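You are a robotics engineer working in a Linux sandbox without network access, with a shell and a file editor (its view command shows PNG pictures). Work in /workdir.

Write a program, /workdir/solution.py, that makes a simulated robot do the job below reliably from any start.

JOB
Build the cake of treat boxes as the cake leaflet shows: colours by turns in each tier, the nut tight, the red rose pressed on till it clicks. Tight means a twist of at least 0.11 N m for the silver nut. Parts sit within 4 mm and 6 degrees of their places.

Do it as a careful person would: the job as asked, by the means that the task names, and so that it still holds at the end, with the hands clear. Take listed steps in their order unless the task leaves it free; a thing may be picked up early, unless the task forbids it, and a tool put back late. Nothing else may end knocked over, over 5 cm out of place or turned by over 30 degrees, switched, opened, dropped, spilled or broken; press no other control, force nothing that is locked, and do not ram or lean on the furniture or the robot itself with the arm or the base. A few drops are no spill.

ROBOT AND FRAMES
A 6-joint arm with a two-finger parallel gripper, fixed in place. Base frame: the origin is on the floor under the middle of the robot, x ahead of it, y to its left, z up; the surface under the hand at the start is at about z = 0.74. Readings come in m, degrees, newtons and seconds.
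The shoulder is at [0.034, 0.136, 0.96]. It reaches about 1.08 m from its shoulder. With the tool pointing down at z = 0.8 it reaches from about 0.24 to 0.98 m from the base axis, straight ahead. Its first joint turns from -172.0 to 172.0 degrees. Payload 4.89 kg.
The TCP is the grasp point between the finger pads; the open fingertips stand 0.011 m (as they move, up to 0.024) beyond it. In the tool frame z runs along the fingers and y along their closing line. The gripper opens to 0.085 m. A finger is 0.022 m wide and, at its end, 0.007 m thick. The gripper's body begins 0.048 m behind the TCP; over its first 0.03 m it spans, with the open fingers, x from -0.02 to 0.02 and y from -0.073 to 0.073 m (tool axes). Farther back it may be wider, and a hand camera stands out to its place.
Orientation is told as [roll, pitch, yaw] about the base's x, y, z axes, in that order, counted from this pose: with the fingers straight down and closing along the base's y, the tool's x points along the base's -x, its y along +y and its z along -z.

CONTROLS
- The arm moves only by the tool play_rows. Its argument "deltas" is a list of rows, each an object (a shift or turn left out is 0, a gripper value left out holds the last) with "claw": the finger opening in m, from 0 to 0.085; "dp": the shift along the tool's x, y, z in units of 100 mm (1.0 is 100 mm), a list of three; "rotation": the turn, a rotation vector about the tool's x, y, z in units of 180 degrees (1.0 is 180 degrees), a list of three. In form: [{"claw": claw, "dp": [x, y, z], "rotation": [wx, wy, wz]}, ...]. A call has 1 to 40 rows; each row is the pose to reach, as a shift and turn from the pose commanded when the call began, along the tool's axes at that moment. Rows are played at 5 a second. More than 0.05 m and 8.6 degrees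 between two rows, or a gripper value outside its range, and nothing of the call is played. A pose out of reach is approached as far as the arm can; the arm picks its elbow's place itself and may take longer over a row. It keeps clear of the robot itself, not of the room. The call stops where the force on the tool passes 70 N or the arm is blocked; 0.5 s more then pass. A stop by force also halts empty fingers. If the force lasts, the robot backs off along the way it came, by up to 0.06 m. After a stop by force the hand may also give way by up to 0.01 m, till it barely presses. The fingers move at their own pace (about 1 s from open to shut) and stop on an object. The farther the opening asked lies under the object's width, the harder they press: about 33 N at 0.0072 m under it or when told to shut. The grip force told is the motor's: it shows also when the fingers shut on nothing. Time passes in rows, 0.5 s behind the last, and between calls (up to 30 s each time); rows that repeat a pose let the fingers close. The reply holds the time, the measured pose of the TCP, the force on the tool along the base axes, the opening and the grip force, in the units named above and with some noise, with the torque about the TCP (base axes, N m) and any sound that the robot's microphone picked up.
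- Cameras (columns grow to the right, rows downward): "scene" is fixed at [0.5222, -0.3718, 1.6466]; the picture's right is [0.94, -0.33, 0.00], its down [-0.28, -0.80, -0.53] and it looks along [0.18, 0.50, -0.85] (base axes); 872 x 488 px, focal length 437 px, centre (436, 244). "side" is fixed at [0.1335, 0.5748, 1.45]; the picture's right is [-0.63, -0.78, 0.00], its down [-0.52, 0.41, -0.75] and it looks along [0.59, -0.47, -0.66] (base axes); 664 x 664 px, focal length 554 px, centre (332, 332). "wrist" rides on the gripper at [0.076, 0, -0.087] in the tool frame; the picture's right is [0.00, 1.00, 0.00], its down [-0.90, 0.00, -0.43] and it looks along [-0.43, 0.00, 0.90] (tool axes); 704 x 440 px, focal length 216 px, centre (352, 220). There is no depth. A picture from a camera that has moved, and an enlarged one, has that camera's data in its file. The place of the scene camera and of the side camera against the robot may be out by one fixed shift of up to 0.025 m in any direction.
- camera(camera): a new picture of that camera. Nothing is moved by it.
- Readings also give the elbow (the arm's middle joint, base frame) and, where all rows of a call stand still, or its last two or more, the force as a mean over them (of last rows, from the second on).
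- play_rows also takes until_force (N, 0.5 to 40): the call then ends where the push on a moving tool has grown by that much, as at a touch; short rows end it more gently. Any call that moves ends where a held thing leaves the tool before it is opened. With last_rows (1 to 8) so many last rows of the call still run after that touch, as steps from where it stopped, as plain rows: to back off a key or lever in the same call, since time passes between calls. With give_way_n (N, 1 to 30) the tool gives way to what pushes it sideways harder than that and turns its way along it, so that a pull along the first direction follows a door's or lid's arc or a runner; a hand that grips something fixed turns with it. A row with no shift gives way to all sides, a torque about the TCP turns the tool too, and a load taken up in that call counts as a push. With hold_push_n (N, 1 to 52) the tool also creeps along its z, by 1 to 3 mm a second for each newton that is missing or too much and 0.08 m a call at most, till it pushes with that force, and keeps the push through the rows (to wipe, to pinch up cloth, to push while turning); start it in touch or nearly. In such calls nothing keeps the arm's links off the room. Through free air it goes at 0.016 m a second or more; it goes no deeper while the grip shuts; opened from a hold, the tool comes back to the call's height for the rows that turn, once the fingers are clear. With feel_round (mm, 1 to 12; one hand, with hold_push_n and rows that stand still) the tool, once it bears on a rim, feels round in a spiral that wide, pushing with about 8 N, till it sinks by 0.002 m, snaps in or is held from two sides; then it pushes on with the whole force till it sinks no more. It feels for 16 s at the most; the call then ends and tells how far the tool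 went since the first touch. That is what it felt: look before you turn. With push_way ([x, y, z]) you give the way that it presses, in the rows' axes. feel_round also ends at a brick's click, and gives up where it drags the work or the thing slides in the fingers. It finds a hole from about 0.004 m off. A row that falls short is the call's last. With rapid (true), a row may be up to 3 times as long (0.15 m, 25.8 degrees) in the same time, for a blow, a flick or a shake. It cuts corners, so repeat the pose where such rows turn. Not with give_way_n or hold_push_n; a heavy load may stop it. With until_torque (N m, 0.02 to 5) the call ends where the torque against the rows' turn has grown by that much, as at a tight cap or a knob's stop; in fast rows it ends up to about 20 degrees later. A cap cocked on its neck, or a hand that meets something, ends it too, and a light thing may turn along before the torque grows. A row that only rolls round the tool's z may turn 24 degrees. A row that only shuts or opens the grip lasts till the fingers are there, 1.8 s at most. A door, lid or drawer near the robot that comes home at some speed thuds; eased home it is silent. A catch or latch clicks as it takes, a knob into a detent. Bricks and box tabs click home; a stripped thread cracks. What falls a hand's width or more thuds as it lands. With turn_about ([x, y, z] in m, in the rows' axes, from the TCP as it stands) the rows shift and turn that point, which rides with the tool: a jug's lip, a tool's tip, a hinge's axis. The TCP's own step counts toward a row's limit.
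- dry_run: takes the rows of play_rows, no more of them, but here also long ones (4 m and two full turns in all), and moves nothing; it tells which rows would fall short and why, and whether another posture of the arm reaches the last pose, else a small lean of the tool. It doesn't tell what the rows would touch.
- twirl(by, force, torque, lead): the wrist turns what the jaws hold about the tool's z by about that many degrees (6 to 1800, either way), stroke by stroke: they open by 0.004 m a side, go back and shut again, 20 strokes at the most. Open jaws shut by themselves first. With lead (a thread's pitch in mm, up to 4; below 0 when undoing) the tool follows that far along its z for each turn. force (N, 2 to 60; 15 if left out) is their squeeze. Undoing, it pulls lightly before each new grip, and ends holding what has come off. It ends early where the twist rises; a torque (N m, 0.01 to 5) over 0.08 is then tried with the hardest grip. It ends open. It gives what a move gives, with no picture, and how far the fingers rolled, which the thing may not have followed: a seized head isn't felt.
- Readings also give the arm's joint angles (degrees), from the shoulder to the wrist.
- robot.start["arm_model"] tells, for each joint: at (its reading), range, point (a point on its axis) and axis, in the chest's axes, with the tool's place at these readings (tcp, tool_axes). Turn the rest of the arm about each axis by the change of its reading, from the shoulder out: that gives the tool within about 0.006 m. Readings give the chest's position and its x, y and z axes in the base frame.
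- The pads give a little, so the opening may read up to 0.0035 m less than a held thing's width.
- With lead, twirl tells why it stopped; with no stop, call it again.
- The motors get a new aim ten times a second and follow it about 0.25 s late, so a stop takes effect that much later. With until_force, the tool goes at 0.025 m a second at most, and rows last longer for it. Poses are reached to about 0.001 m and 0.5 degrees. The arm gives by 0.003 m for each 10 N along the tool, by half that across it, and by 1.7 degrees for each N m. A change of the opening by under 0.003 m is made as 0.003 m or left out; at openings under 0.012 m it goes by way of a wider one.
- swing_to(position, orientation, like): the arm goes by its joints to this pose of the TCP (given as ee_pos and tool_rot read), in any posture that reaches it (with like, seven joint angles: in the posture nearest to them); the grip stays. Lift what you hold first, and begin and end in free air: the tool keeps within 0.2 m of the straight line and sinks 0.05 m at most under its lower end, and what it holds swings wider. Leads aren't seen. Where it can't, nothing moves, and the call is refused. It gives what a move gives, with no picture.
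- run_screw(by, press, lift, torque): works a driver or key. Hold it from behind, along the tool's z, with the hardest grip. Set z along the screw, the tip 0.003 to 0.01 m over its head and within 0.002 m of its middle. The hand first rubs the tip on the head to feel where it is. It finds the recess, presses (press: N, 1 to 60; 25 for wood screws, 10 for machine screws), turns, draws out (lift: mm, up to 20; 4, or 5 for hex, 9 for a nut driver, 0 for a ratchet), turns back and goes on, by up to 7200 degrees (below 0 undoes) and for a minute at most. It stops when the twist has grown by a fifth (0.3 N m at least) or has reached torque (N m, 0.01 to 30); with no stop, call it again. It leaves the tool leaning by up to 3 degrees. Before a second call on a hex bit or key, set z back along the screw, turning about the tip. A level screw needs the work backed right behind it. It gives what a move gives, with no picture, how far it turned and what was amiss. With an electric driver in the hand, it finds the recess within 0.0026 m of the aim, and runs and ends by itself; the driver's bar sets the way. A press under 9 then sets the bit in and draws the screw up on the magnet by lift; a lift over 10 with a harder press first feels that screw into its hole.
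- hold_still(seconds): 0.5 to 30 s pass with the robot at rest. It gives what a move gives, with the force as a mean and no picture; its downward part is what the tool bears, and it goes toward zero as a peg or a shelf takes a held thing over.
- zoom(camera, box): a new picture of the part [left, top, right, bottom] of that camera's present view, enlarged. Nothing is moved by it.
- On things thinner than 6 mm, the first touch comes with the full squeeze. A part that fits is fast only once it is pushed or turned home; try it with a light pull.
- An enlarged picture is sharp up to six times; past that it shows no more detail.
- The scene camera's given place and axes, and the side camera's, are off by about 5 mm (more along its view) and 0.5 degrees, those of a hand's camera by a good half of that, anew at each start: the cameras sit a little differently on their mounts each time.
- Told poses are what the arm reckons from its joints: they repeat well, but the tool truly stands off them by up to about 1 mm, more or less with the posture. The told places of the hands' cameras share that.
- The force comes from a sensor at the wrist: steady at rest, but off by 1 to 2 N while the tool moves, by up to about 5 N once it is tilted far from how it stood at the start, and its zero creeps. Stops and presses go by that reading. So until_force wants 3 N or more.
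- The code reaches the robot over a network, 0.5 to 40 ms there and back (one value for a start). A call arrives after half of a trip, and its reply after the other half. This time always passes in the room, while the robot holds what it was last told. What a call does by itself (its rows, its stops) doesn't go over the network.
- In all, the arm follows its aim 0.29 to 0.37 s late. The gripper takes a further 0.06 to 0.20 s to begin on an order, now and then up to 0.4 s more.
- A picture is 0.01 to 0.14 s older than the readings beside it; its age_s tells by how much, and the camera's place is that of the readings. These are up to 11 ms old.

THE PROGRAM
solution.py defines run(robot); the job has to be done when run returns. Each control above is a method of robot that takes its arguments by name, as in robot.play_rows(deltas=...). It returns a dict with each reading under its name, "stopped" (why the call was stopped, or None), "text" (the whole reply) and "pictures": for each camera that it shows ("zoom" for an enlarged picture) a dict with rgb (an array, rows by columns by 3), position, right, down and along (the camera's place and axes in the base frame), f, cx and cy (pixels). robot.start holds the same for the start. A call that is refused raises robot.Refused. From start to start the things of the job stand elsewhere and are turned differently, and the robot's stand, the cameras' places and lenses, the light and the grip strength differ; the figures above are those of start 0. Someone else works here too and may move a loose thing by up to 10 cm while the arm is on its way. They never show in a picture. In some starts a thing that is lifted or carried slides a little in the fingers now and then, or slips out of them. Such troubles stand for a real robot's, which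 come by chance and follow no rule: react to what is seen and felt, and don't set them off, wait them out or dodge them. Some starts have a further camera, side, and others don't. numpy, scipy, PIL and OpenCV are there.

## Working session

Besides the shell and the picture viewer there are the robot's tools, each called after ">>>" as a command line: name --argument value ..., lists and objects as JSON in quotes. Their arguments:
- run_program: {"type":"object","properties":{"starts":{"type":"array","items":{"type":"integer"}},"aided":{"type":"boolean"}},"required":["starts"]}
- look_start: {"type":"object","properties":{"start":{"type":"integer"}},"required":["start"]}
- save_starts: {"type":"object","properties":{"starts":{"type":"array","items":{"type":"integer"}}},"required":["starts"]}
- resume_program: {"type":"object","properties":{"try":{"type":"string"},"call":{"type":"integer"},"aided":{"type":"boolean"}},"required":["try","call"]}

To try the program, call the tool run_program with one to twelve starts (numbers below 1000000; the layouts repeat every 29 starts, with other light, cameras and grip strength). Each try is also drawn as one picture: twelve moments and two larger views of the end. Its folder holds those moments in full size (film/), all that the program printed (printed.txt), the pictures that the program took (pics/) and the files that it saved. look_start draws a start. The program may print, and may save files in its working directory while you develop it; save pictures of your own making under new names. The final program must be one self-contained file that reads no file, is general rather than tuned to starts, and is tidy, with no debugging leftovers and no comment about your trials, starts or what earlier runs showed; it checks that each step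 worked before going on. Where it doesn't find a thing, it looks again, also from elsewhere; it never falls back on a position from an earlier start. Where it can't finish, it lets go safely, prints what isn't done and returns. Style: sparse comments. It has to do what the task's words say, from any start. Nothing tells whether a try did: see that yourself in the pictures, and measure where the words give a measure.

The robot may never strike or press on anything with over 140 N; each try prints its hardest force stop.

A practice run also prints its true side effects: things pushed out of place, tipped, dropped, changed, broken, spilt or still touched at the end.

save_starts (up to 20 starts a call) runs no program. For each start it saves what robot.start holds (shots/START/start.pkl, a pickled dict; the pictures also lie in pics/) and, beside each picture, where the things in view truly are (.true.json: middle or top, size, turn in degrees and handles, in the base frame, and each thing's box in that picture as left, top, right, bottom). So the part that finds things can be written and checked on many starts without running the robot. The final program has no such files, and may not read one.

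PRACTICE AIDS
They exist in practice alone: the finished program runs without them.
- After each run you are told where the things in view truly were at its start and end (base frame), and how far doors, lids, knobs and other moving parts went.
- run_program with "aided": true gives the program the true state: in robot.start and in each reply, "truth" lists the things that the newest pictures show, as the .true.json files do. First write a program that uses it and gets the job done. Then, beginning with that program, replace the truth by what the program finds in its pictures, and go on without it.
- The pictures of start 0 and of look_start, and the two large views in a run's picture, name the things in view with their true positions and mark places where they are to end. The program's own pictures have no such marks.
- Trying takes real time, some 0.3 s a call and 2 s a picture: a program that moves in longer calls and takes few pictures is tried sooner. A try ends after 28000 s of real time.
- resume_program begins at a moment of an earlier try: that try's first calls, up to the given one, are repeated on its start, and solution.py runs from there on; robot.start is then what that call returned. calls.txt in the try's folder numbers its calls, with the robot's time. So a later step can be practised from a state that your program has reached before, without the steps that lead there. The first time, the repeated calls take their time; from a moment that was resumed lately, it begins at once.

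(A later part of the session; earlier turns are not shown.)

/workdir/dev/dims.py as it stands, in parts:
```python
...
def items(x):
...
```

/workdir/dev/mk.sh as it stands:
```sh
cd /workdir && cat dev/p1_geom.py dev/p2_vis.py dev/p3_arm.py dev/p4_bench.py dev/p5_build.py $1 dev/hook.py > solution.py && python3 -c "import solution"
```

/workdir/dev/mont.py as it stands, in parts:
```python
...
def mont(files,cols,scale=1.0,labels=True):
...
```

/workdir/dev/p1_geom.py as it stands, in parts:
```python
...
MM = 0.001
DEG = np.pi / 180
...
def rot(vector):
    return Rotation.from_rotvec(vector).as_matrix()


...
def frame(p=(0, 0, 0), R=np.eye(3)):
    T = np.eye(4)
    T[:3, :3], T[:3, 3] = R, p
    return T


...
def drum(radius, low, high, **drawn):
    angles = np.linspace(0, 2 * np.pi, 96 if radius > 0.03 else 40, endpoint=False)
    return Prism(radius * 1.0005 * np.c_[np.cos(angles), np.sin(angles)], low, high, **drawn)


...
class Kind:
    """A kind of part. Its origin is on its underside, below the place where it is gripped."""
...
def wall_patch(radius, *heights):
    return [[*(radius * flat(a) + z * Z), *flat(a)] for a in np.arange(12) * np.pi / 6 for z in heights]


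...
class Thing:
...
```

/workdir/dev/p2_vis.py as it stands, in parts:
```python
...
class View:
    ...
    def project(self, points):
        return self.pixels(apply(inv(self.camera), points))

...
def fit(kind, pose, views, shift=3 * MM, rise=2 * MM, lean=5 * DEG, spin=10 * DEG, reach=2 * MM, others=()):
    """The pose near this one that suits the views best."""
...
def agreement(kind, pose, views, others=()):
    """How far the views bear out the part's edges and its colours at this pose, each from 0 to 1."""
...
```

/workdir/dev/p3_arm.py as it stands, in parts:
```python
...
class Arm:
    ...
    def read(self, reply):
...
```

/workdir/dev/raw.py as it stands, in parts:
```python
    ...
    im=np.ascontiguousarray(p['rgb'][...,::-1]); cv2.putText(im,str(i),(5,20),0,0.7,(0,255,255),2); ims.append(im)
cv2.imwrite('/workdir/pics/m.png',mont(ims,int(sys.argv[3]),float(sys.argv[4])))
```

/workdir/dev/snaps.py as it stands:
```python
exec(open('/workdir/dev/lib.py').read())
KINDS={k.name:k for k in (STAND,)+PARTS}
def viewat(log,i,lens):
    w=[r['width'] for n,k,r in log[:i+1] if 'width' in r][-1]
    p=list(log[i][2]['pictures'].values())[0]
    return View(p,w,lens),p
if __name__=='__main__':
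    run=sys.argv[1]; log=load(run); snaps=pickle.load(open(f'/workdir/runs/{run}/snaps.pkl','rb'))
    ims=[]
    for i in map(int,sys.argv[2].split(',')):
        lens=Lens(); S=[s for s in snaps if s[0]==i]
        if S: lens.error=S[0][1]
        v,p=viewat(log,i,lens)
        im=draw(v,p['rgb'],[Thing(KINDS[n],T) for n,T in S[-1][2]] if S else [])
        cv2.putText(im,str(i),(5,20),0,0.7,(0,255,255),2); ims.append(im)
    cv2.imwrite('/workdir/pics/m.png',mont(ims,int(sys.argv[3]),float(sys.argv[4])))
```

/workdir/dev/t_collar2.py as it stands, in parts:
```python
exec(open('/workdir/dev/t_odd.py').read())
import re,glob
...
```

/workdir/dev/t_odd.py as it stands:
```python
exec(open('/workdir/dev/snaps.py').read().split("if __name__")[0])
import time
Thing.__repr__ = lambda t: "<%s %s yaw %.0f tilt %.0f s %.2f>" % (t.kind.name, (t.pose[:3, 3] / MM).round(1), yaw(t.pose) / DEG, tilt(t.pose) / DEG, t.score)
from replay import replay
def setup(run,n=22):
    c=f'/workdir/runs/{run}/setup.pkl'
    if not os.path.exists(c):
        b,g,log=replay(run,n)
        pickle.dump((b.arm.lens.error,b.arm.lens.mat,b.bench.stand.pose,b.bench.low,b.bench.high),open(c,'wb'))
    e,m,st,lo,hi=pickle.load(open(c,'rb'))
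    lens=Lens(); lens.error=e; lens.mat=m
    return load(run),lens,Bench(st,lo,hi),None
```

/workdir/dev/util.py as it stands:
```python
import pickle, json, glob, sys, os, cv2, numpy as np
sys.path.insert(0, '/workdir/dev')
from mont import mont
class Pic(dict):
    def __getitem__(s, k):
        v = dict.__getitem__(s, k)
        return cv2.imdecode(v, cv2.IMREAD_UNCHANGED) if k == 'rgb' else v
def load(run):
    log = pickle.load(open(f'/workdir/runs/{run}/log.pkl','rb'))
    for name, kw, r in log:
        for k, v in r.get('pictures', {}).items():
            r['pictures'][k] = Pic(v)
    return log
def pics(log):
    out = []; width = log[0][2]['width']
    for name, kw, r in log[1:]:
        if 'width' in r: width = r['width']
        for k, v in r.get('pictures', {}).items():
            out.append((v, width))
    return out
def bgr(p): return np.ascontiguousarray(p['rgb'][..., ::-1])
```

```bash
cd /workdir && for k in 62 63 64 65 66 67; do echo "== $k"; grep -v "collar\|inspect\|stand" runs/020_start$k/out.txt | cut -c1-190 | head -42; done
```

```text
== 62
[18 25s] seen [696.22  80.26 750.77]
[22 36s] survey [696.16  80.25 749.44] [ 0.49 -0.32] [0.84 0.48] [0.91 1.02] missing [] odd [] doubtful [<column [ 752.6 -160.7  758.5] yaw -74 tilt 90 s 0.42>, <column [ 761.9 -150.   760.3
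[24 69s] spot False 0.96 [<silver nut [490.3  96.4 749.5] yaw 1 tilt 0 s 0.96>, <silver nut [473.9 114.7 749.4] yaw 1 tilt 0 s 0.27>]
[26 73s] spot False 0.92 [<silver nut [490.2  96.7 751.5] yaw 3 tilt 1 s 0.92>]
[28 77s] gripped False 0.0236 [0.9 1.9 1. ] lean 45
[30 79s] set aside <silver nut [597.2 -26.7 761.2] yaw 90 tilt 90 s 1.00>
[38 99s] spot False 0.61 [<silver nut [605.7 -34.8 746.7] yaw -1 tilt 44 s 0.61>]
[40 104s] spot True 0.61 [<silver nut [596.4 -21.  752.5] yaw 46 tilt 63 s 0.61>, <silver nut [608.9 -43.2 751.4] yaw -148 tilt 75 s -0.00>]
[42 110s] spot False 0.53 [<silver nut [604.5 -30.7 763.6] yaw 135 tilt 117 s 0.56>]
[44 114s] gripped False 0.0228 [0.1 0.5 1.2] lean 28
[46 116s] set aside <silver nut [617.2 -26.7 749.4] yaw -30 tilt 0 s 1.00>
[51 127s] FLIPPED [<silver nut [616.9 -26.9 765.6] yaw 134 tilt 180 s 1.00>]
[63 145s] SEEN [<silver nut [609.7 -24.1 747.5] yaw 2 tilt 2 s 0.75>] [<column [ 405.  -313.4  758.4] yaw 0 tilt 90 s 0.74>, <column [ 405.1 -333.9  758.4] yaw 1 tilt 90 s 0.51>, <column [ 7
[65 178s] spot False 0.93 [<silver nut [609.7 -24.2 749.4] yaw -0 tilt 0 s 0.93>]
[67 183s] spot True 0.81 [<silver nut [610.1 -24.2 760.4] yaw -134 tilt 178 s 0.82>, <silver nut [609.1 -23.  774.6] yaw -179 tilt 82 s 0.45>]
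[69 189s] spot False 0.75 [<silver nut [609.9 -24.1 749.5] yaw 1 tilt 0 s 0.77>]
[71 194s] gripped False 0.0236 [1.  0.3 1.1] lean 45
Trying again: there is no room to put the silver nut down.
Trying again: there is no room to put the silver nut down.
Trying again: there is no room to put the silver nut down.
[90 306s] spot False 0.84 [<small cream box [555.9 -73.2 749.6] yaw 20 tilt 0 s 0.84>]
[90 306s] spot False 0.93 [<small green box [644.1 -93.4 749.4] yaw 6 tilt 0 s 0.93>]
[90 306s] spot False 0.70 [<red rose [554.5  32.8 749.9] yaw -2 tilt 0 s 0.70>]
[90 306s] hunt 0 [<silver nut [591.5  -6.6 749.1] yaw -0 tilt 0 s 0.78>] [<silver nut [633.5  31.4 749.5] yaw -0 tilt 0 s 0.40>, <silver nut [671.8   2.4 746.7] yaw 7 tilt 6 s 0.38>, <silver
[92 339s] spot False 0.92 [<silver nut [591.2  -6.3 749.4] yaw -75 tilt 0 s 0.92>]
[94 344s] spot True 0.85 [<silver nut [591.5  -6.4 760.5] yaw -104 tilt 178 s 0.85>, <silver nut [605.4   9.6 763.8] yaw 116 tilt 90 s -0.00>]
[96 351s] spot False 0.49 [<silver nut [591.5  -6.3 760.8] yaw 1 tilt 178 s 0.76>]
[98 355s] gripped False 0.0232 [-0.4 -4.   4.6] lean 46
[100 357s] set aside <silver nut [517.2  -6.7 761.2] yaw 180 tilt 90 s 1.00>
[109 379s] spot False 0.35 [<silver nut [522.7 -14.  749.4] yaw 1 tilt 0 s 0.35>]
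[111 384s] spot True 0.00 [<silver nut [523.1 -20.7 761.2] yaw -168 tilt 60 s 0.59>]
[113 390s] spot False 0.42 [<silver nut [415.6 -92.1 749.4] yaw -2 tilt 0 s 0.42>, <silver nut [525.5 -16.3 747.5] yaw -0 tilt 29 s 0.41>]
[115 393s] spot False 0.38 [<silver nut [434.6 -67.5 747. ] yaw -2 tilt 22 s 0.38>, <silver nut [416.5 -91.9 749.4] yaw -3 tilt 0 s 0.14>]
[117 397s] spot True 0.00 [<silver nut [430.2 -59.1 748.4] yaw 90 tilt 65 s 0.50>, <silver nut [425.4 -73.6 746.2] yaw 75 tilt 15 s 0.27>]
[119 408s] spot False 0.18 [<silver nut [633.   33.  749.4] yaw -20 tilt 4 s 0.18>, <silver nut [656.   15.7 749.4] yaw 1 tilt 0 s -0.00>]
[121 413s] spot True 0.00 [<silver nut [633.   33.  749.4] yaw -20 tilt 4 s 0.18>, <silver nut [638.6  15.3 749.5] yaw 1 tilt 0 s 0.15>]
[123 419s] spot False 0.18 [<silver nut [630.8  34.1 749.5] yaw -19 tilt 0 s 0.18>]
[125 422s] spot False 0.08 [<silver nut [622.4  42.5 749.4] yaw -1 tilt 0 s 0.08>, <silver nut [656.2  15.9 749.4] yaw 0 tilt 0 s -0.00>]
[127 428s] spot False 0.25 [<silver nut [673.4   2.6 750.3] yaw -8 tilt 6 s 0.25>, <silver nut [646.3  23.1 749.4] yaw 0 tilt 0 s -0.00>]
[129 433s] spot True 0.00 [<silver nut [673.4   2.6 750.3] yaw -8 tilt 6 s 0.25>, <silver nut [649.3  -5.8 761.2] yaw 151 tilt 90 s -0.00>]
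[131 439s] spot False 0.25 [<silver nut [673.4   2.8 750.3] yaw -7 tilt 6 s 0.25>]
[133 442s] spot False 0.23 [<silver nut [672.8   2.4 750.3] yaw -9 tilt 6 s 0.23>, <silver nut [646.3  23.  749.4] yaw 0 tilt 0 s -0.00>]
== 63
[18 26s] seen [797.97  30.5  750.17]
[22 36s] survey [797.94  30.5  749.54] [ 0.59 -0.37] [0.94 0.43] [0.91 1.02] missing [] odd [] doubtful [<column [ 854.9 -164.3  758.1] yaw -87 tilt 90 s 0.41>, <column [593.2  40.1 752.8] y
[24 69s] spot False 0.98 [<silver nut [590.9  43.6 749.6] yaw -91 tilt 0 s 0.98>, <silver nut [575.6  17.3 749.5] yaw 0 tilt 0 s 0.22>]
[26 73s] spot False 0.91 [<silver nut [590.7  43.8 749.9] yaw -95 tilt 0 s 0.91>]
[28 77s] gripped False 0.0236 [ 2.4 -2.   0.1] lean 45
[30 79s] set aside <silver nut [618.9  23.5 761.3] yaw -150 tilt 90 s 1.00>
[37 94s] spot False 0.42 [<silver nut [620.4  21.6 749.1] yaw -0 tilt 46 s 0.42>]
[39 99s] spot True 0.00 [<silver nut [616.6  17.1 751.4] yaw 121 tilt 60 s 0.57>]
[41 104s] spot False 0.41 [<silver nut [614.2  17.7 747.4] yaw 3 tilt 47 s 0.41>]
[43 107s] spot False 0.50 [<silver nut [624.1  13.9 757. ] yaw 143 tilt 133 s 0.50>]
[45 111s] spot True 0.48 [<silver nut [617.7  21.6 747.1] yaw 81 tilt 45 s 0.56>, <silver nut [616.1  17.  731.2] yaw 3 tilt 47 s 0.31>]
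[45 111s] SETUP FAILED list index out of range
[45 111s] FLIPPED []
[57 132s] SEEN [<silver nut [616.1  20.5 752.2] yaw 77 tilt 50 s 0.57>] [<small green box [892.8 225.7 762.3] yaw 111 tilt 90 s 0.27>, <column [ 506.7 -372.   752.4] yaw 1 tilt 93 s 0.71>, <
[59 166s] spot False 0.64 [<silver nut [615.9  21.3 756.6] yaw -11 tilt 50 s 0.64>]
[61 170s] spot True 0.55 [<silver nut [613.7  19.9 758.1] yaw 95 tilt 59 s 0.55>]
[64 181s] spot False 0.36 [<silver nut [626.6  20.6 765.2] yaw -178 tilt 120 s 0.42>]
[66 184s] spot False 0.61 [<silver nut [629.   17.  745.6] yaw 0 tilt 47 s 0.61>]
[68 189s] spot True 0.57 [<silver nut [633.4  17.6 755.3] yaw -99 tilt 72 s 0.57>]
[68 189s] no grasp <silver nut [620.4  18.3 764.2] yaw -3 tilt 108 s 0.57>
[70 194s] spot False 0.61 [<silver nut [620.2  18.4 764.2] yaw -0 tilt 108 s 0.61>]
[72 199s] spot True 0.00 [<silver nut [619.9  18.2 764.2] yaw 2 tilt 108 s 0.62>, <silver nut [626.8  14.3 740. ] yaw -5 tilt 19 s 0.30>]
[74 205s] spot False 0.48 [<silver nut [619.4  19.8 764.2] yaw -2 tilt 108 s 0.48>]
[76 207s] spot False 0.72 [<silver nut [633.   19.2 759.8] yaw 177 tilt 72 s 0.72>]
[78 212s] spot True 0.65 [<silver nut [632.3  17.6 758.2] yaw -104 tilt 60 s 0.66>]
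[80 218s] spot False 0.34 [<silver nut [620.6  20.4 765.1] yaw -11 tilt 119 s 0.52>]
[82 221s] spot False 0.57 [<silver nut [619.7  20.6 763.3] yaw -10 tilt 111 s 0.57>]
[84 226s] spot True 0.54 [<silver nut [631.8  17.5 757.1] yaw -106 tilt 60 s 0.56>, <silver nut [617.9  23.2 776.1] yaw -11 tilt 96 s -0.04>]
[86 232s] spot False 0.33 [<silver nut [619.9  20.6 765.3] yaw -15 tilt 120 s 0.46>]
[88 235s] spot False 0.60 [<silver nut [620.1  20.5 761.8] yaw -6 tilt 111 s 0.60>]
[90 240s] spot True 0.64 [<silver nut [632.   15.8 755.6] yaw -114 tilt 60 s 0.64>]
[92 245s] spot False 0.36 [<silver nut [621.   20.4 765.2] yaw -23 tilt 120 s 0.48>]
Trying again: no silver nut could be found and picked up.
[111 279s] stock missing [] odd [<silver nut [768.2 250.5 744.1] yaw -153 tilt 62 s 0.49>] doubtful [<column [ 854.2 -164.9  758.3] yaw -83 tilt 90 s 0.42>, <column [ 848.9 -170.9  758.4] ya
[113 315s] spot False 0.00 []
[115 317s] spot False 0.00 []
[117 320s] spot False 0.00 []
[119 323s] spot False 0.62 [<silver nut [632.3  16.9 757.7] yaw 178 tilt 56 s 0.62>]
[121 328s] spot True 0.56 [<silver nut [616.7  19.2 755.7] yaw 90 tilt 45 s 0.56>]
[123 335s] spot False 0.44 [<silver nut [626.9  19.8 765.6] yaw 176 tilt 135 s 0.48>]
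[126 346s] spot False 0.53 [<silver nut [622.7  19.1 749.5] yaw 0 tilt 0 s 0.53>]
[128 350s] spot True 0.60 [<silver nut [633.9  20.2 754.2] yaw -79 tilt 72 s 0.60>, <silver nut [613.4  17.7 760.1] yaw 149 tilt 55 s 0.35>]
== 64
[18 25s] seen [847.27  81.12 749.78]
[22 34s] survey [847.26  81.12 749.21] [ 0.64 -0.32] [0.99 0.48] [0.91 1.02] missing [] odd [] doubtful [<column [ 558.4 -351.   762.5] yaw -0 tilt 101 s 0.59>, <column [ 944.4 -127.   758.1
[24 67s] spot False 0.98 [<silver nut [650.4  66.  749.4] yaw -87 tilt 0 s 0.98>]
[26 70s] spot False 0.92 [<silver nut [650.1  65.8 751.4] yaw 1 tilt 0 s 0.92>]
[28 74s] gripped False 0.0237 [-0.5 -0.3  3.4] lean 45
[30 76s] set aside <silver nut [668.3  74.1 761. ] yaw -60 tilt 90 s 1.00>
[37 90s] spot False 0.59 [<silver nut [671.9  74.9 744.1] yaw -1 tilt 33 s 0.59>]
[39 95s] spot True 0.50 [<silver nut [684.9  76.3 748.9] yaw -89 tilt 60 s 0.56>, <silver nut [658.9  71.2 750.8] yaw 86 tilt 75 s -0.00>]
[41 101s] spot False 0.61 [<silver nut [683.3  74.9 752.4] yaw -8 tilt 56 s 0.61>]
[43 104s] spot False 0.66 [<silver nut [682.1  75.2 758.9] yaw -179 tilt 56 s 0.66>]
[45 108s] spot True 0.00 [<silver nut [684.9  76.  756. ] yaw -87 tilt 72 s 0.57>]
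[47 114s] spot False 0.43 [<silver nut [675.4  74.8 749.2] yaw 2 tilt 0 s 0.43>]
[49 116s] spot False 0.59 [<silver nut [671.9  74.4 745.7] yaw -2 tilt 29 s 0.59>]
[51 120s] spot True 0.57 [<silver nut [684.6  74.3 751.4] yaw -92 tilt 60 s 0.60>]
[53 126s] spot False 0.57 [<silver nut [684.   74.1 752.5] yaw -6 tilt 59 s 0.57>]
[55 129s] spot False 0.60 [<silver nut [683.1  74.  759.3] yaw 175 tilt 59 s 0.60>]
[57 134s] spot True 0.60 [<silver nut [682.3  77.1 759.4] yaw -88 tilt 60 s 0.60>]
[59 140s] spot False 0.54 [<silver nut [684.1  77.2 752.6] yaw 1 tilt 60 s 0.54>]
[59 140s] FLIPPED [<silver nut [684.1  77.2 752.6] yaw 1 tilt 60 s 0.54>]
[71 158s] SEEN [<silver nut [667.   74.  752.1] yaw 91 tilt 52 s 0.56>] [<small green box [919.  269.4 762. ] yaw 93 tilt 90 s 0.23>, <column [ 555.7 -319.4  754.5] yaw 1 tilt 93 s 0.71>, <c
[73 191s] spot False 0.64 [<silver nut [666.9  74.9 756.7] yaw -0 tilt 52 s 0.64>]
[75 196s] spot True 0.61 [<silver nut [683.8  73.  758. ] yaw -92 tilt 60 s 0.61>]
[77 202s] spot False 0.30 [<silver nut [671.5  73.5 765. ] yaw -8 tilt 120 s 0.44>]
[79 204s] spot False 0.57 [<silver nut [671.3  76.2 748.5] yaw -1 tilt 40 s 0.57>]
[81 209s] spot True 0.00 [<silver nut [683.5  71.2 752.9] yaw -102 tilt 72 s 0.59>]
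[83 215s] spot False 0.42 [<silver nut [673.2  72.3 748.2] yaw -1 tilt 10 s 0.42>]
[85 217s] spot False 0.62 [<silver nut [672.2  72.  742.8] yaw 2 tilt 38 s 0.62>]
[87 222s] spot True 0.00 [<silver nut [685.7  74.3 743.2] yaw -91 tilt 77 s 0.56>]
[89 228s] spot False 0.18 [<silver nut [846.4 220.9 749.2] yaw 0 tilt 0 s 0.18>, <silver nut [818.8 211.4 762.1] yaw 102 tilt 90 s -0.04>]
[91 233s] spot True 0.00 [<silver nut [808.9 204.4 757.9] yaw -168 tilt 60 s 0.32>, <silver nut [835.2 225.4 761. ] yaw 14 tilt 90 s 0.20>]
[93 239s] spot False -0.04 [<silver nut [819.7 211.4 761.8] yaw 102 tilt 89 s -0.04>]
[95 241s] spot False 0.20 [<silver nut [822.8 213.1 749.2] yaw 1 tilt 0 s 0.20>]
[97 246s] spot True 0.00 [<silver nut [808.2 204.5 757.9] yaw -168 tilt 60 s 0.34>, <silver nut [836.9 223.5 762.3] yaw 11 tilt 77 s 0.24>]
[99 252s] spot False 0.32 [<silver nut [909.1 296.9 758.7] yaw 111 tilt 66 s 0.32>, <silver nut [934.  304.5 749.2] yaw -1 tilt 0 s 0.14>]
[101 257s] spot True 0.17 [<silver nut [925.3 302.7 761. ] yaw -161 tilt 90 s 0.26>, <silver nut [929.9 288.5 757.9] yaw -161 tilt 65 s 0.11>]
[103 262s] spot False 0.19 [<silver nut [813.  298.5 749.2] yaw -1 tilt 0 s 0.19>, <silver nut [911.4 299.3 760.7] yaw 124 tilt 84 s -0.04>]
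[105 264s] spot False 0.31 [<silver nut [909.4 297.4 758.7] yaw 114 tilt 66 s 0.31>, <silver nut [933.7 305.4 749.2] yaw 1 tilt 0 s 0.13>]
[107 269s] spot True 0.00 [<silver nut [909.3 297.6 758.8] yaw 114 tilt 66 s 0.29>, <silver nut [926.1 302.3 752.6] yaw -161 tilt 93 s 0.14>]
[109 275s] spot False 0.24 [<silver nut [894.4 468.3 749.2] yaw 1 tilt 0 s 0.24>, <silver nut [913.  485.8 753.4] yaw -95 tilt 105 s -0.00>]
[111 279s] spot True 0.00 [<silver nut [901.9 466.4 747.9] yaw 172 tilt 60 s 0.27>, <silver nut [900.1 488.4 742.9] yaw 168 tilt 30 s 0.19>]
[113 284s] spot False 0.26 [<silver nut [838.2 469.4 748.6] yaw -0 tilt 4 s 0.26>, <silver nut [913.2 487.7 753.4] yaw -87 tilt 105 s -0.00>]
[115 287s] spot False -0.00 [<silver nut [912.8 485.8 753.4] yaw -97 tilt 105 s -0.00>]
== 65
[18 25s] seen [696.06  29.76 750.42]
[22 35s] survey [696.01  29.76 749.26] [ 0.49 -0.37] [0.84 0.42] [0.91 1.02] missing [] odd [] doubtful [<column [ 780.  -229.9  758.2] yaw -77 tilt 90 s 0.47>, <column [ 772.1 -265.3  750.3
[24 68s] spot False 0.98 [<silver nut [513.6 -26.  749.3] yaw -83 tilt 0 s 0.98>]
[26 72s] spot False 0.94 [<silver nut [513.3 -25.9 750.8] yaw 2 tilt 0 s 0.94>]
[28 76s] gripped False 0.0228 [1.2 0.6 0.4] lean 45
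[30 78s] set aside <silver nut [517.  -37.2 761.1] yaw -150 tilt 90 s 1.00>
[38 98s] spot False 0.65 [<silver nut [522.6 -47.9 746.5] yaw 0 tilt 44 s 0.65>]
[40 102s] spot True 0.57 [<silver nut [513.8 -34.  749.3] yaw 49 tilt 60 s 0.57>]
[42 109s] spot False 0.56 [<silver nut [521.4 -50.9 751.1] yaw 1 tilt 57 s 0.56>]
[44 116s] spot False 0.70 [<silver nut [525.7 -44.9 747.7] yaw 1 tilt 47 s 0.70>]
[46 120s] spot True 0.00 [<silver nut [513.1 -34.2 749.9] yaw 43 tilt 60 s 0.55>, <silver nut [525.4 -56.9 751.8] yaw -151 tilt 75 s 0.49>]
[48 126s] spot False 0.51 [<silver nut [520.1 -41.5 749.3] yaw 0 tilt 0 s 0.51>, <silver nut [ 408.9 -115.4  748.7] yaw -2 tilt 7 s 0.39>]
[50 128s] spot False 0.66 [<silver nut [524.5 -46.8 747.9] yaw 5 tilt 43 s 0.66>]
[52 133s] spot True 0.55 [<silver nut [524.4 -53.  749.8] yaw -150 tilt 71 s 0.55>]
[54 140s] spot False 0.41 [<silver nut [518.8 -40.9 763.1] yaw -61 tilt 109 s 0.42>]
[56 143s] spot False 0.62 [<silver nut [523.2 -46.2 745.2] yaw -1 tilt 39 s 0.62>]
[58 148s] spot True 0.60 [<silver nut [526.9 -49.3 748.7] yaw -133 tilt 60 s 0.60>]
[60 154s] spot False 0.34 [<silver nut [518.3 -40.4 763.5] yaw -37 tilt 121 s 0.48>]
[60 154s] FLIPPED [<silver nut [518.3 -40.4 763.5] yaw -37 tilt 121 s 0.34>]
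[72 173s] SEEN [<silver nut [700.3 419.6 754.6] yaw 179 tilt 75 s 0.63>] [<large blue box [524.2 151.1 774.8] yaw -67 tilt 90 s 0.25>, <large blue box [524.9 260.4 765.5] yaw 175 tilt 92 s 0
[74 209s] spot False 0.28 [<silver nut [701.9 436.9 749.3] yaw 1 tilt 0 s 0.28>, <silver nut [697.1 413.6 756.1] yaw 90 tilt 94 s -0.04>]
[76 213s] spot True 0.00 [<silver nut [708.9 434.9 750.8] yaw -1 tilt 114 s 0.32>, <silver nut [684.5 412.9 752.7] yaw -176 tilt 60 s 0.32>]
[78 219s] spot False -0.00 [<silver nut [700.2 416.8 754.6] yaw 85 tilt 75 s -0.00>]
[80 222s] spot False 0.25 [<silver nut [700.  436.4 749.3] yaw -2 tilt 0 s 0.25>, <silver nut [698.3 415.4 755.5] yaw 86 tilt 81 s -0.04>]
[82 226s] spot True 0.00 [<silver nut [681.  412.7 752.7] yaw -178 tilt 60 s 0.33>, <silver nut [710.4 418.8 758.9] yaw -180 tilt 63 s 0.27>]
[84 232s] spot False 0.25 [<silver nut [748.7 436.6 749.3] yaw -1 tilt 0 s 0.25>]
[86 237s] spot True 0.00 [<silver nut [743.1 438.3 742.1] yaw -88 tilt 117 s 0.39>, <silver nut [752.9 437.1 754. ] yaw -2 tilt 86 s 0.32>]
[88 243s] spot False -0.00 [<silver nut [741.9 437.7 756. ] yaw -86 tilt 105 s -0.00>]
[90 245s] spot False 0.27 [<silver nut [748.8 436.6 749.3] yaw 0 tilt 0 s 0.27>]
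[92 250s] spot True 0.00 [<silver nut [742.8 438.2 742.6] yaw -93 tilt 114 s 0.41>, <silver nut [728.  432.1 753.4] yaw -0 tilt 90 s 0.20>]
[94 261s] spot False -0.00 [<silver nut [ 637.7 -260.4  759.9] yaw 47 tilt 75 s -0.00>]
[96 263s] spot False -0.00 [<silver nut [ 637.1 -261.7  759.9] yaw 40 tilt 75 s -0.00>]
[98 266s] spot False -0.00 [<silver nut [ 638.4 -260.7  759.9] yaw 41 tilt 75 s -0.00>]
[100 270s] spot False 0.62 [<silver nut [477.6 119.6 742. ] yaw 3 tilt 16 s 0.62>, <silver nut [470.5  99.5 744.9] yaw 0 tilt 20 s 0.29>]
[102 275s] spot True 0.28 [<silver nut [482.  114.2 743.6] yaw -153 tilt 30 s 0.46>, <silver nut [462.3 100.7 750.6] yaw 122 tilt 75 s 0.36>]
[104 280s] spot False 0.51 [<silver nut [477.1 117.7 744.2] yaw 0 tilt 25 s 0.51>, <silver nut [471.6 187.1 750. ] yaw -5 tilt 11 s 0.42>]
[106 283s] spot False 0.58 [<silver nut [478.  119.2 742.1] yaw 2 tilt 17 s 0.58>, <silver nut [457.5 102.9 749.3] yaw 0 tilt 0 s 0.23>]
[108 288s] spot True 0.38 [<silver nut [482.1 115.  746.8] yaw -148 tilt 29 s 0.45>, <silver nut [463.7  99.8 750.4] yaw 125 tilt 75 s 0.38>]
Trying again: no silver nut could be found and picked up.
[127 322s] stock missing [] odd [<small cream box [ 535.3 -321.1  754.1] yaw 84 tilt 6 s 0.92>, <silver nut [777.7 344.2 755.4] yaw -166 tilt 85 s 0.61>] doubtful [<column [ 779.9 -230.4  75
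[129 358s] spot False -0.00 [<silver nut [777.2 345.6 760.8] yaw 102 tilt 85 s -0.00>]
[131 360s] spot False 0.25 [<silver nut [748.1 432.3 749.2] yaw -0 tilt 0 s 0.25>, <silver nut [778.3 345.5 760.8] yaw 102 tilt 85 s -0.00>]
== 66
[18 26s] seen [746.6   29.5  750.47]
[22 37s] survey [746.54  29.51 749.29] [ 0.54 -0.37] [0.89 0.43] [0.89 1.02] missing [] odd [] doubtful [<column [ 457.5 -403.9  761.5] yaw -1 tilt 100 s 0.59>, <column [ 849.5 -232.3  758. 
[24 71s] spot False 0.98 [<silver nut [588.6  53.3 749.4] yaw -86 tilt 0 s 0.98>]
[26 74s] spot False 0.93 [<silver nut [588.6  53.2 751.5] yaw -92 tilt 1 s 0.93>]
[28 78s] gripped False 0.0238 [ 3.7 -0.1 -0.7] lean 44
[30 81s] set aside <silver nut [587.5  62.5 761.1] yaw -30 tilt 90 s 1.00>
[37 96s] spot False 0.55 [<silver nut [586.1  61.9 749. ] yaw 1 tilt 49 s 0.55>]
[39 101s] spot True 0.54 [<silver nut [602.7  62.6 750.8] yaw -92 tilt 60 s 0.58>]
[41 107s] spot False 0.34 [<silver nut [589.8  63.1 763.5] yaw -1 tilt 120 s 0.41>]
[43 110s] spot False 0.55 [<silver nut [585.5  61.6 749.2] yaw -1 tilt 52 s 0.55>]
[45 114s] spot True 0.62 [<silver nut [602.3  63.  750.5] yaw -87 tilt 60 s 0.62>]
[47 120s] spot False 0.34 [<silver nut [589.7  62.7 763.5] yaw -3 tilt 120 s 0.44>]
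[49 124s] spot False 0.37 [<silver nut [589.9  63.8 749.3] yaw 1 tilt 0 s 0.37>]
[51 128s] spot True 0.56 [<silver nut [584.9  65.4 754.8] yaw 82 tilt 57 s 0.56>]
[53 134s] spot False 0.55 [<silver nut [596.1  61.7 763.5] yaw 165 tilt 123 s 0.55>]
[55 139s] gripped False 0.0226 [ 2.5 -2.8  3.3] lean 32
[57 141s] set aside <silver nut [607.5  62.5 749.3] yaw 0 tilt 0 s 1.00>
[62 152s] FLIPPED [<silver nut [607.6  62.2 763.2] yaw 165 tilt 180 s 1.00>]
[74 169s] SEEN [<silver nut [607.2  60.5 747.3] yaw -1 tilt 3 s 0.71>] [<small green box [839.6 224.2 762.1] yaw 111 tilt 90 s 0.20>, <column [ 455.4 -370.6  758.4] yaw 1 tilt 94 s 0.66>, <c
[76 204s] spot False 0.91 [<silver nut [606.4  60.4 749.3] yaw -0 tilt 0 s 0.91>]
[78 208s] spot True 0.78 [<silver nut [606.9  60.3 746.6] yaw 97 tilt 1 s 0.80>, <silver nut [601.   53.  763.8] yaw 3 tilt 90 s 0.21>]
[81 218s] spot False 0.74 [<silver nut [606.6  60.3 749.2] yaw -0 tilt 0 s 0.74>]
[83 223s] spot False 0.91 [<silver nut [606.3  60.5 749.3] yaw -0 tilt 0 s 0.91>]
[85 228s] spot True 0.76 [<silver nut [606.8  60.9 747.3] yaw -150 tilt 3 s 0.79>, <silver nut [606.8  46.  763.6] yaw 4 tilt 90 s -0.00>]
[87 233s] spot False 0.77 [<silver nut [606.7  60.9 747. ] yaw -0 tilt 2 s 0.77>]
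[89 238s] spot False 0.92 [<silver nut [606.6  59.9 749.3] yaw -0 tilt 0 s 0.92>]
[91 243s] spot True 0.74 [<silver nut [606.8  60.3 747.3] yaw -66 tilt 1 s 0.79>, <silver nut [594.   60.1 764.9] yaw -90 tilt 111 s 0.15>]
[93 250s] spot False 0.72 [<silver nut [606.6  59.9 749.3] yaw -0 tilt 0 s 0.72>]
[95 256s] spot False 0.92 [<silver nut [606.3  60.4 749.3] yaw -48 tilt 0 s 0.92>]
[97 260s] spot True 0.74 [<silver nut [606.7  60.2 747. ] yaw 168 tilt 1 s 0.80>, <silver nut [600.4  52.9 763.7] yaw 1 tilt 90 s 0.22>]
[100 270s] spot False 0.70 [<silver nut [606.4  60.2 749.3] yaw -1 tilt 0 s 0.70>]
[102 276s] spot False 0.92 [<silver nut [606.5  60.7 749.3] yaw -0 tilt 0 s 0.92>]
[104 280s] spot True 0.72 [<silver nut [607.3  61.2 747. ] yaw -121 tilt 4 s 0.77>, <silver nut [604.9  46.3 763.6] yaw 0 tilt 90 s -0.00>]
[106 286s] spot False 0.75 [<silver nut [606.8  61.  747.1] yaw -1 tilt 2 s 0.75>]
Trying again: no silver nut could be found and picked up.
[125 320s] stock missing [] odd [<small cream box [ 578.6 -323.9  757.5] yaw 100 tilt 8 s 0.90>] doubtful [<column [ 848.8 -233.4  758.1] yaw -72 tilt 90 s 0.48>, <column [ 839.6 -236.1  758
[127 355s] spot False 0.90 [<silver nut [606.2  60.6 749.3] yaw 0 tilt 0 s 0.90>]
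[129 360s] spot True 0.75 [<silver nut [606.7  60.6 747.6] yaw 2 tilt 0 s 0.80>, <silver nut [600.   53.  763.5] yaw -1 tilt 90 s 0.20>]
[132 369s] spot False 0.66 [<silver nut [606.2  58.8 749.4] yaw 1 tilt 10 s 0.67>]
Trying again: the fingers met something at the silver nut.
[153 409s] stock missing [] odd [] doubtful [<column [ 846.2 -233.8  758.3] yaw -69 tilt 90 s 0.45>, <column [ 832.6 -228.8  755.7] yaw -2 tilt 3 s 0.37>, <column [ 488.3 -408.6  749.3] yaw 
[155 443s] spot False 0.91 [<silver nut [606.3  60.5 749.3] yaw 0 tilt 0 s 0.91>]
== 67
[18 28s] seen [847.9  -20.34 751.18]
[22 38s] survey [847.86 -20.35 750.03] [ 0.64 -0.42] [0.99 0.37] [0.88 1.02] missing [] odd [<red rose [ 660.9 -105.4  750.3] yaw 2 tilt 3 s 0.78>, <silver nut [634.1  29.1 746.6] yaw -96 ti
[24 71s] spot False 0.90 [<silver nut [633.9  29.1 748.9] yaw 178 tilt 49 s 0.90>, <silver nut [623.7  53.4 750. ] yaw -1 tilt 0 s 0.26>]
[26 76s] spot True 0.85 [<silver nut [634.3  29.  746. ] yaw -95 tilt 48 s 0.85>, <silver nut [624.8  49.  752.6] yaw 93 tilt 75 s -0.00>]
[28 81s] spot False 0.86 [<silver nut [634.3  29.1 746.8] yaw -2 tilt 48 s 0.86>]
[30 86s] gripped False 0.0229 [-0.2  0.2 -0.2] lean 3
[32 88s] SETUP FAILED there is no room to put the silver nut down
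[32 88s] FLIPPED []
[44 120s] SEEN [<silver nut [635.4  29.  747.1] yaw -93 tilt 53 s 0.79>] [<column [ 556.9 -418.5  757. ] yaw 2 tilt 93 s 0.53>, <column [ 898.9 -295.1  756.6] yaw -1 tilt 17 s 0.51>, <column
[46 154s] spot False 0.92 [<silver nut [635.3  29.4 747.7] yaw -180 tilt 53 s 0.92>, <silver nut [624.6   6.6 750. ] yaw -0 tilt 0 s 0.24>]
[48 158s] spot True 0.86 [<silver nut [635.5  29.4 747.5] yaw -180 tilt 53 s 0.88>, <silver nut [626.4   9.3 750.6] yaw 84 tilt 75 s -0.00>]
[50 165s] spot False 0.91 [<silver nut [635.5  29.6 747.6] yaw -180 tilt 53 s 0.91>]
[52 169s] gripped False 0.0229 [-1.4 -0.5 -0.3] lean 28
[54 171s] set aside <silver nut [668.9 -27.4 750. ] yaw 150 tilt 0 s 1.00>
[62 186s] spot False 0.99 [<silver nut [669.1 -27.8 750. ] yaw -0 tilt 0 s 0.99>]
[64 188s] spot False 0.92 [<silver nut [669.1 -27.7 750. ] yaw -142 tilt 0 s 0.95>]
[66 192s] gripped True 0.0237 [-0.2  0.3 -0.1] lean 0
[68 194s] FETCHED <silver nut [669.2 -28.1 770. ] yaw -143 tilt 0 s 1.00>
[68 194s] set aside <silver nut [668.9 -27.4 750. ] yaw -150 tilt 0 s 1.00>
[76 207s] spot False 0.88 [<red rose [ 662.1 -107.3  751.2] yaw 170 tilt 4 s 0.88>]
[78 211s] spot False 0.90 [<red rose [ 659.9 -105.7  750. ] yaw 2 tilt 0 s 0.90>]
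[80 217s] gripped False 0.0307 [1.5 1.6 1.5] lean 45
[82 219s] set aside <red rose [ 668.9 -107.4  764.2] yaw -30 tilt 90 s 1.00>
[89 235s] spot False 0.94 [<red rose [ 692.2 -124.3  764.2] yaw 150 tilt 90 s 0.94>]
[91 240s] spot True 0.93 [<red rose [ 692.2 -124.5  764.3] yaw -121 tilt 90 s 0.93>, <red rose [ 670.5 -141.5  772.6] yaw 41 tilt 174 s 0.42>]
[91 240s] no grasp <red rose [ 692.2 -124.5  764.3] yaw 149 tilt 90 s 0.93>
[93 249s] spot False 0.95 [<red rose [ 692.1 -124.2  764.2] yaw 150 tilt 90 s 0.95>]
[95 254s] spot True 0.94 [<red rose [ 692.1 -124.4  764.3] yaw 149 tilt 90 s 0.94>, <red rose [ 670.9 -140.6  774.4] yaw 117 tilt 177 s 0.40>]
[95 254s] no grasp <red rose [ 692.1 -124.4  764.3] yaw 149 tilt 90 s 0.94>
[97 262s] spot False 0.95 [<red rose [ 692.1 -124.4  764.2] yaw 150 tilt 90 s 0.95>]
[99 267s] spot True 0.95 [<red rose [ 692.2 -124.4  764.2] yaw 149 tilt 90 s 0.95>, <red rose [ 670.5 -141.6  772.7] yaw 103 tilt 169 s 0.43>]
[99 267s] no grasp <red rose [ 692.2 -124.4  764.2] yaw 149 tilt 90 s 0.95>
[99 267s] FLIPPED [<red rose [ 692.2 -124.4  764.2] yaw 149 tilt 90 s 0.95>]
[111 290s] SEEN [<red rose [ 692.2 -124.7  764.2] yaw 151 tilt 90 s 0.75>] [<column [ 894.  -283.5  758.6] yaw -82 tilt 90 s 0.40>, <column [ 882.5 -271.2  759.1] yaw -173 tilt 90 s 0.33>, <
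[113 324s] spot False 0.93 [<red rose [ 692.3 -124.3  764.2] yaw 150 tilt 90 s 0.93>]
[115 329s] spot True 0.93 [<red rose [ 692.5 -124.4  764. ] yaw -120 tilt 90 s 0.93>, <red rose [ 670.7 -137.7  784. ] yaw 58 tilt 177 s 0.41>]
[117 337s] spot False 0.93 [<red rose [ 692.5 -124.3  764.4] yaw 150 tilt 90 s 0.93>]
[119 342s] gripped False 0.0303 [-2.6  0.4  0.2] lean 45
[121 344s] set aside <red rose [ 668.9 -107.4  750. ] yaw 180 tilt 0 s 1.00>
[129 360s] spot False 0.96 [<red rose [ 669. -108.  750.] yaw 0 tilt 0 s 0.96>]
[131 363s] spot False 0.92 [<red rose [ 668.9 -108.4  752.2] yaw -3 tilt 1 s 0.92>]
[133 368s] gripped True 0.03 [-0.8  0.6  0.3] lean 1
```

```bash
cd /workdir && cat dev/lib.py | head -50; cat > dev/t_rim.py <<'EOF'
exec(open('/workdir/dev/t_odd.py').read())
def note(*a): pass
S={'020_start63':[37,39,41,45,59,61,64],'020_start64':[37,39,41,45],'020_start66':[37,39,41,53],'020_start65':[38,40,42,46]}
ims=[]
for run,idx in S.items():
    log,lens,bench,_=setup(run)
    guess={'020_start63':(620,20),'020_start64':(675,75),'020_start66':(592,63),'020_start65':(520,-43)}[run]
    for i in idx:
        v,p=viewat(log,i,lens)
        c=v.project(np.array([[guess[0]*MM,guess[1]*MM,0.761]]))[0]
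        r=int(v.f*0.024/norm(v.eye-[guess[0]*MM,guess[1]*MM,0.761]))
        im=cv2.getRectSubPix(np.ascontiguousarray(p['rgb'][...,::-1]),(2*r,2*r),tuple(map(float,c)))
        im=cv2.resize(im,(240,240),interpolation=cv2.INTER_CUBIC); cv2.putText(im,run[-2:]+' '+str(i),(5,20),0,0.6,(0,255,255),2); ims.append(im)
cv2.imwrite('/workdir/pics/m.png',mont(ims,5,1.0))
EOF
export OMP_NUM_THREADS=1 OPENBLAS_NUM_THREADS=1; sh dev/mk.sh; python3 -u dev/t_rim.py
```

```text
import sys; sys.path.insert(0,'/workdir/dev')
from util import *
for _f in ('p1_geom','p2_vis','p3_arm','p4_bench','p5_build'):
    exec(compile(open(f'/workdir/dev/{_f}.py').read(), _f, 'exec'))
np.set_printoptions(precision=2, suppress=True, linewidth=200)
def draw(view, rgb, things, scale=1, others=True, col=(0,255,0)):
    im = cv2.resize(np.ascontiguousarray(rgb[..., ::-1]), None, fx=scale, fy=scale, interpolation=cv2.INTER_CUBIC)
    for t in things:
        pts, w, uv, n = seen_edges(t.kind, t.pose, view, [o for o in things if o is not t] if others else ())
        for (u, v) in (uv + 0.5) * scale - 0.5:
            cv2.circle(im, (int(u*16), int(v*16)), 10, col, -1, cv2.LINE_AA, 4)
    return im
```

View /workdir/pics/m.png

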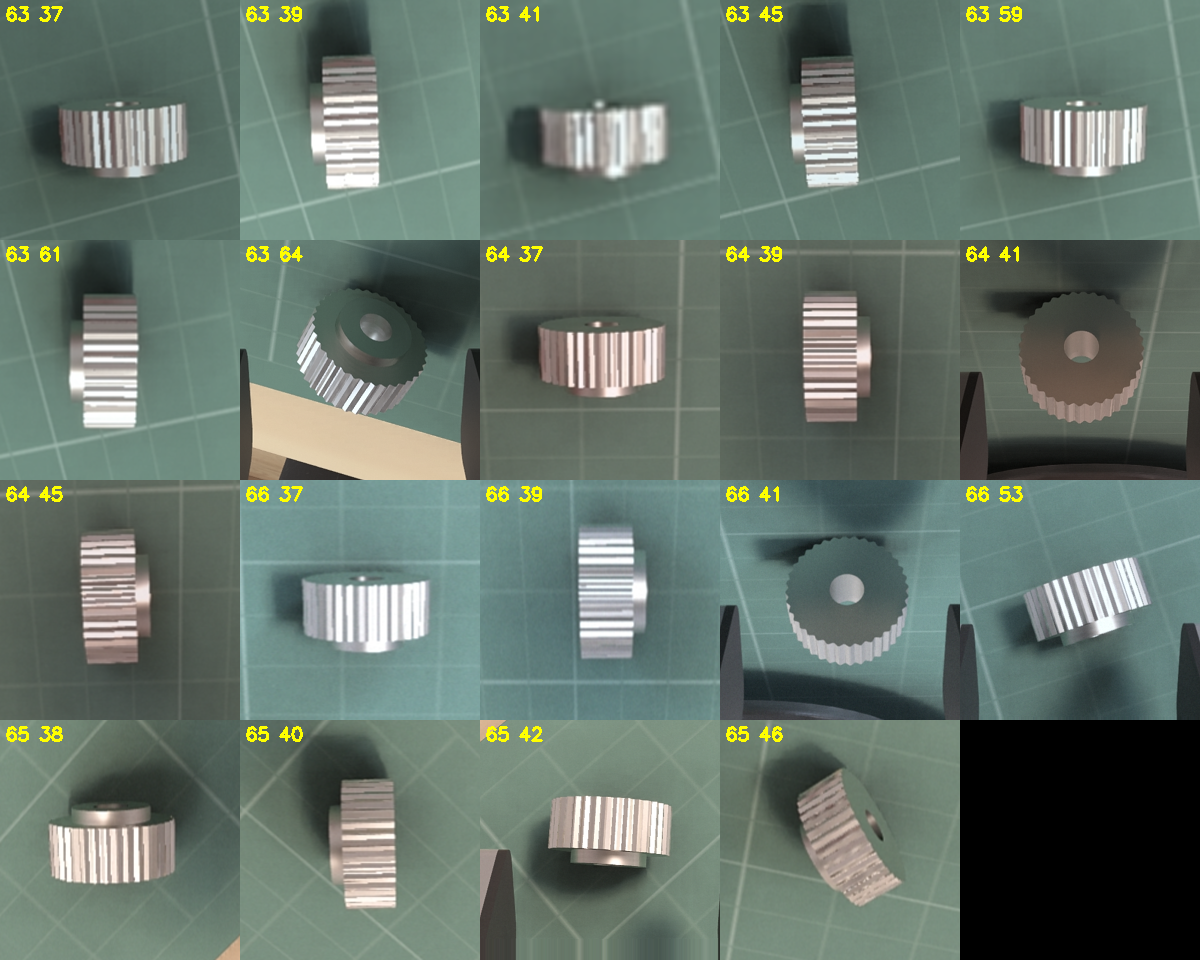

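```bash
cd /workdir && python3 - <<'EOF'
import json,glob
f=sorted(glob.glob('shots/*/pics/*wrist*.true.json')+glob.glob('shots/*/*wrist*.true.json'))[:3]
for x in f:
    d=json.load(open(x))
    for t in (d if isinstance(d,list) else d.get('things',d)):
        if 'nut' in str(t) : print(x,t)
EOF
cat > dev/t_rim2.py <<'EOF'
exec(open('/workdir/dev/t_odd.py').read())
def note(*a): pass
S={'020_start63':([37,39,59,61],(620,20),-150),'020_start64':([37,39,45],(675,75),-60),'020_start66':([37,39,53],(592,63),-30),'020_start65':([38,40,42],(520,-43),-150)}
def nut(c,h,rc=7.4,r=11.8):
    return Kind("silver nut", [drum(r * MM, c * MM, h * MM, top=1.0, bottom=1.0, sides=1.0, rings=[(3.4 * MM, True)]),
                          drum(rc * MM, 0, c * MM, bottom=1.0, sides=1.0, rings=[(3.4 * MM, False)])],
           {"steel": wall_patch(r*MM,5*MM,9*MM)}, 23.6 * MM, 2 * MM)
data=[]
for run,(idx,guess,y) in S.items():
    log,lens,bench,_=setup(run)
    views=[viewat(log,i,lens)[0] for i in idx]
    K=nut(3,12)
    best=None
    for a in range(0,360,15):
      for dx in (-4,0,4):
       for dy in (-4,0,4):
        R=rot(a*DEG*Z)@rot(90*DEG*Y)
        T=frame(np.array([guess[0]+dx,guess[1]+dy,761.2])*MM-R@K.middle,R)
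        s=agreement(K,T,views)[0]
        if best is None or s>best[0]: best=(s,T)
    T=fit(K,best[1],views,reach=3*MM); T=fit(K,T,views)
    print(run,Thing(K,T),np.array(agreement(K,T,views)))
    data.append((views,T,log,idx,lens))
for c,h in ((3,11),(3,12),(3,12.5),(3,13),(3,13.5),(2.5,12),(2.5,12.5),(2.5,13),(2,12),(3.5,13),(3,14)):
    K=nut(c,h)
    print(c,h,[round(agreement(K,fit(K,T,v),v)[0],2) for v,T,*_ in data])
EOF
export OMP_NUM_THREADS=1 OPENBLAS_NUM_THREADS=1; python3 -u dev/t_rim2.py
```

```text
020_start63 <silver nut [629.1  18.6 761.1] yaw 168 tilt 90 s 1.00> [0.76 1.02]
020_start64 <silver nut [680.5  75.6 761.3] yaw -178 tilt 89 s 1.00> [0.8  1.02]
020_start66 <silver nut [592.7  68.3 758.5] yaw -57 tilt 84 s 1.00> [0.57 0.72]
020_start65 <silver nut [519.6 -45.7 755.4] yaw 27 tilt 82 s 1.00> [0.56 0.6 ]
3 11 [np.float64(0.63), np.float64(0.71), np.float64(0.55), np.float64(0.54)]
3 12 [np.float64(0.76), np.float64(0.81), np.float64(0.57), np.float64(0.56)]
3 12.5 [np.float64(0.83), np.float64(0.89), np.float64(0.53), np.float64(0.55)]
3 13 [np.float64(0.75), np.float64(0.79), np.float64(0.56), np.float64(0.56)]
3 13.5 [np.float64(0.62), np.float64(0.62), np.float64(0.54), np.float64(0.56)]
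2.5 12 [np.float64(0.87), np.float64(0.94), np.float64(0.59), np.float64(0.54)]
2.5 12.5 [np.float64(0.83), np.float64(0.91), np.float64(0.58), np.float64(0.56)]
2.5 13 [np.float64(0.68), np.float64(0.7), np.float64(0.56), np.float64(0.54)]
2 12 [np.float64(0.82), np.float64(0.9), np.float64(0.57), np.float64(0.55)]
3.5 13 [np.float64(0.78), np.float64(0.82), np.float64(0.57), np.float64(0.56)]
3 14 [np.float64(0.55), np.float64(0.63), np.float64(0.5), np.float64(0.56)]
```

```bash
cd /workdir && f=$(find shots -name "*.true.json" | head -1); echo $f; python3 -c "
import json,sys
d=json.load(open('$f'))
print(str(d)[:600])
import re
s=json.dumps(d); i=s.find('nut'); print(s[i-50:i+400])"
cat > dev/t_rim3.py <<'EOF'
src=open('/workdir/dev/t_rim2.py').read().split('for c,h in')[0].replace('K=nut(3,12)','K=nut(2.5,12)').replace('(-4,0,4)','(-8,-6,-4,-2,0,2,4,6,8)')
exec(src)
for c,h,rc,r in ((2.5,12,7.4,11.8),(2.4,12,7.4,11.8),(2.4,12,7,11.8),(2.4,12,7.2,11.8),(2.4,12,7.6,11.8),(2.4,12,7.2,12),(2.4,12,7.2,11.6),(2.4,11.8,7.2,11.8),(2.4,12.2,7.2,11.8)):
    K=nut(c,h,rc,r)
    print(c,h,rc,r,np.array([round(agreement(K,fit(K,T,v),v)[0],2) for v,T,*_ in data]))
EOF
export OMP_NUM_THREADS=1 OPENBLAS_NUM_THREADS=1; python3 -u dev/t_rim3.py
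```

```text
shots/3/pics/000_wrist.true.json
{'time_s': 0.0, 'things': [{'name': 'cake column', 'centre': [0.457, 0.164, 0.771], 'size': [0.018, 0.018, 0.043], 'yaw': 131.0, 'tilt': 0, 'foot_top_z': [0.75, 0.793], 'box': [303, 199, 318, 219]}, {'name': 'small cake plate', 'centre': [0.717, -0.112, 0.775], 'size': [0.112, 0.112, 0.05], 'yaw': 60.0, 'tilt': 0, 'foot_top_z': [0.75, 0.8], 'handles': [[0.717, -0.112, 0.788]], 'box': [171, 293, 217, 327]}, {'name': 'large blue wedge box', 'centre': [0.728, 0.243, 0.777], 'size': [0.073, 0.062, 0.055], 'yaw': -173.0, 'tilt': 0, 'foot_top_z': [0.75, 0.805], 'handles': [[0.706, 0.24, 0.798]], 'bo

020_start63 <silver nut [628.2  12.9 760.3] yaw 165 tilt 92 s 1.00> [0.63 0.81]
020_start64 <silver nut [675.2  82.1 756.5] yaw -95 tilt 82 s 1.00> [0.59 0.66]
020_start66 <silver nut [600.1  64.3 762. ] yaw 180 tilt 91 s 1.00> [0.83 1.02]
020_start65 <silver nut [527.3 -46.9 761.8] yaw -171 tilt 89 s 1.00> [0.57 0.65]
2.5 12 7.4 11.8 [0.63 0.59 0.82 0.58]
2.4 12 7.4 11.8 [0.58 0.59 0.82 0.59]
2.4 12 7 11.8 [0.58 0.58 0.84 0.56]
2.4 12 7.2 11.8 [0.57 0.59 0.83 0.58]
2.4 12 7.6 11.8 [0.58 0.59 0.83 0.58]
2.4 12 7.2 12 [0.57 0.58 0.82 0.55]
2.4 12 7.2 11.6 [0.59 0.59 0.83 0.57]
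2.4 11.8 7.2 11.8 [0.69 0.58 0.83 0.58]
2.4 12.2 7.2 11.8 [0.57 0.59 0.84 0.57]
```

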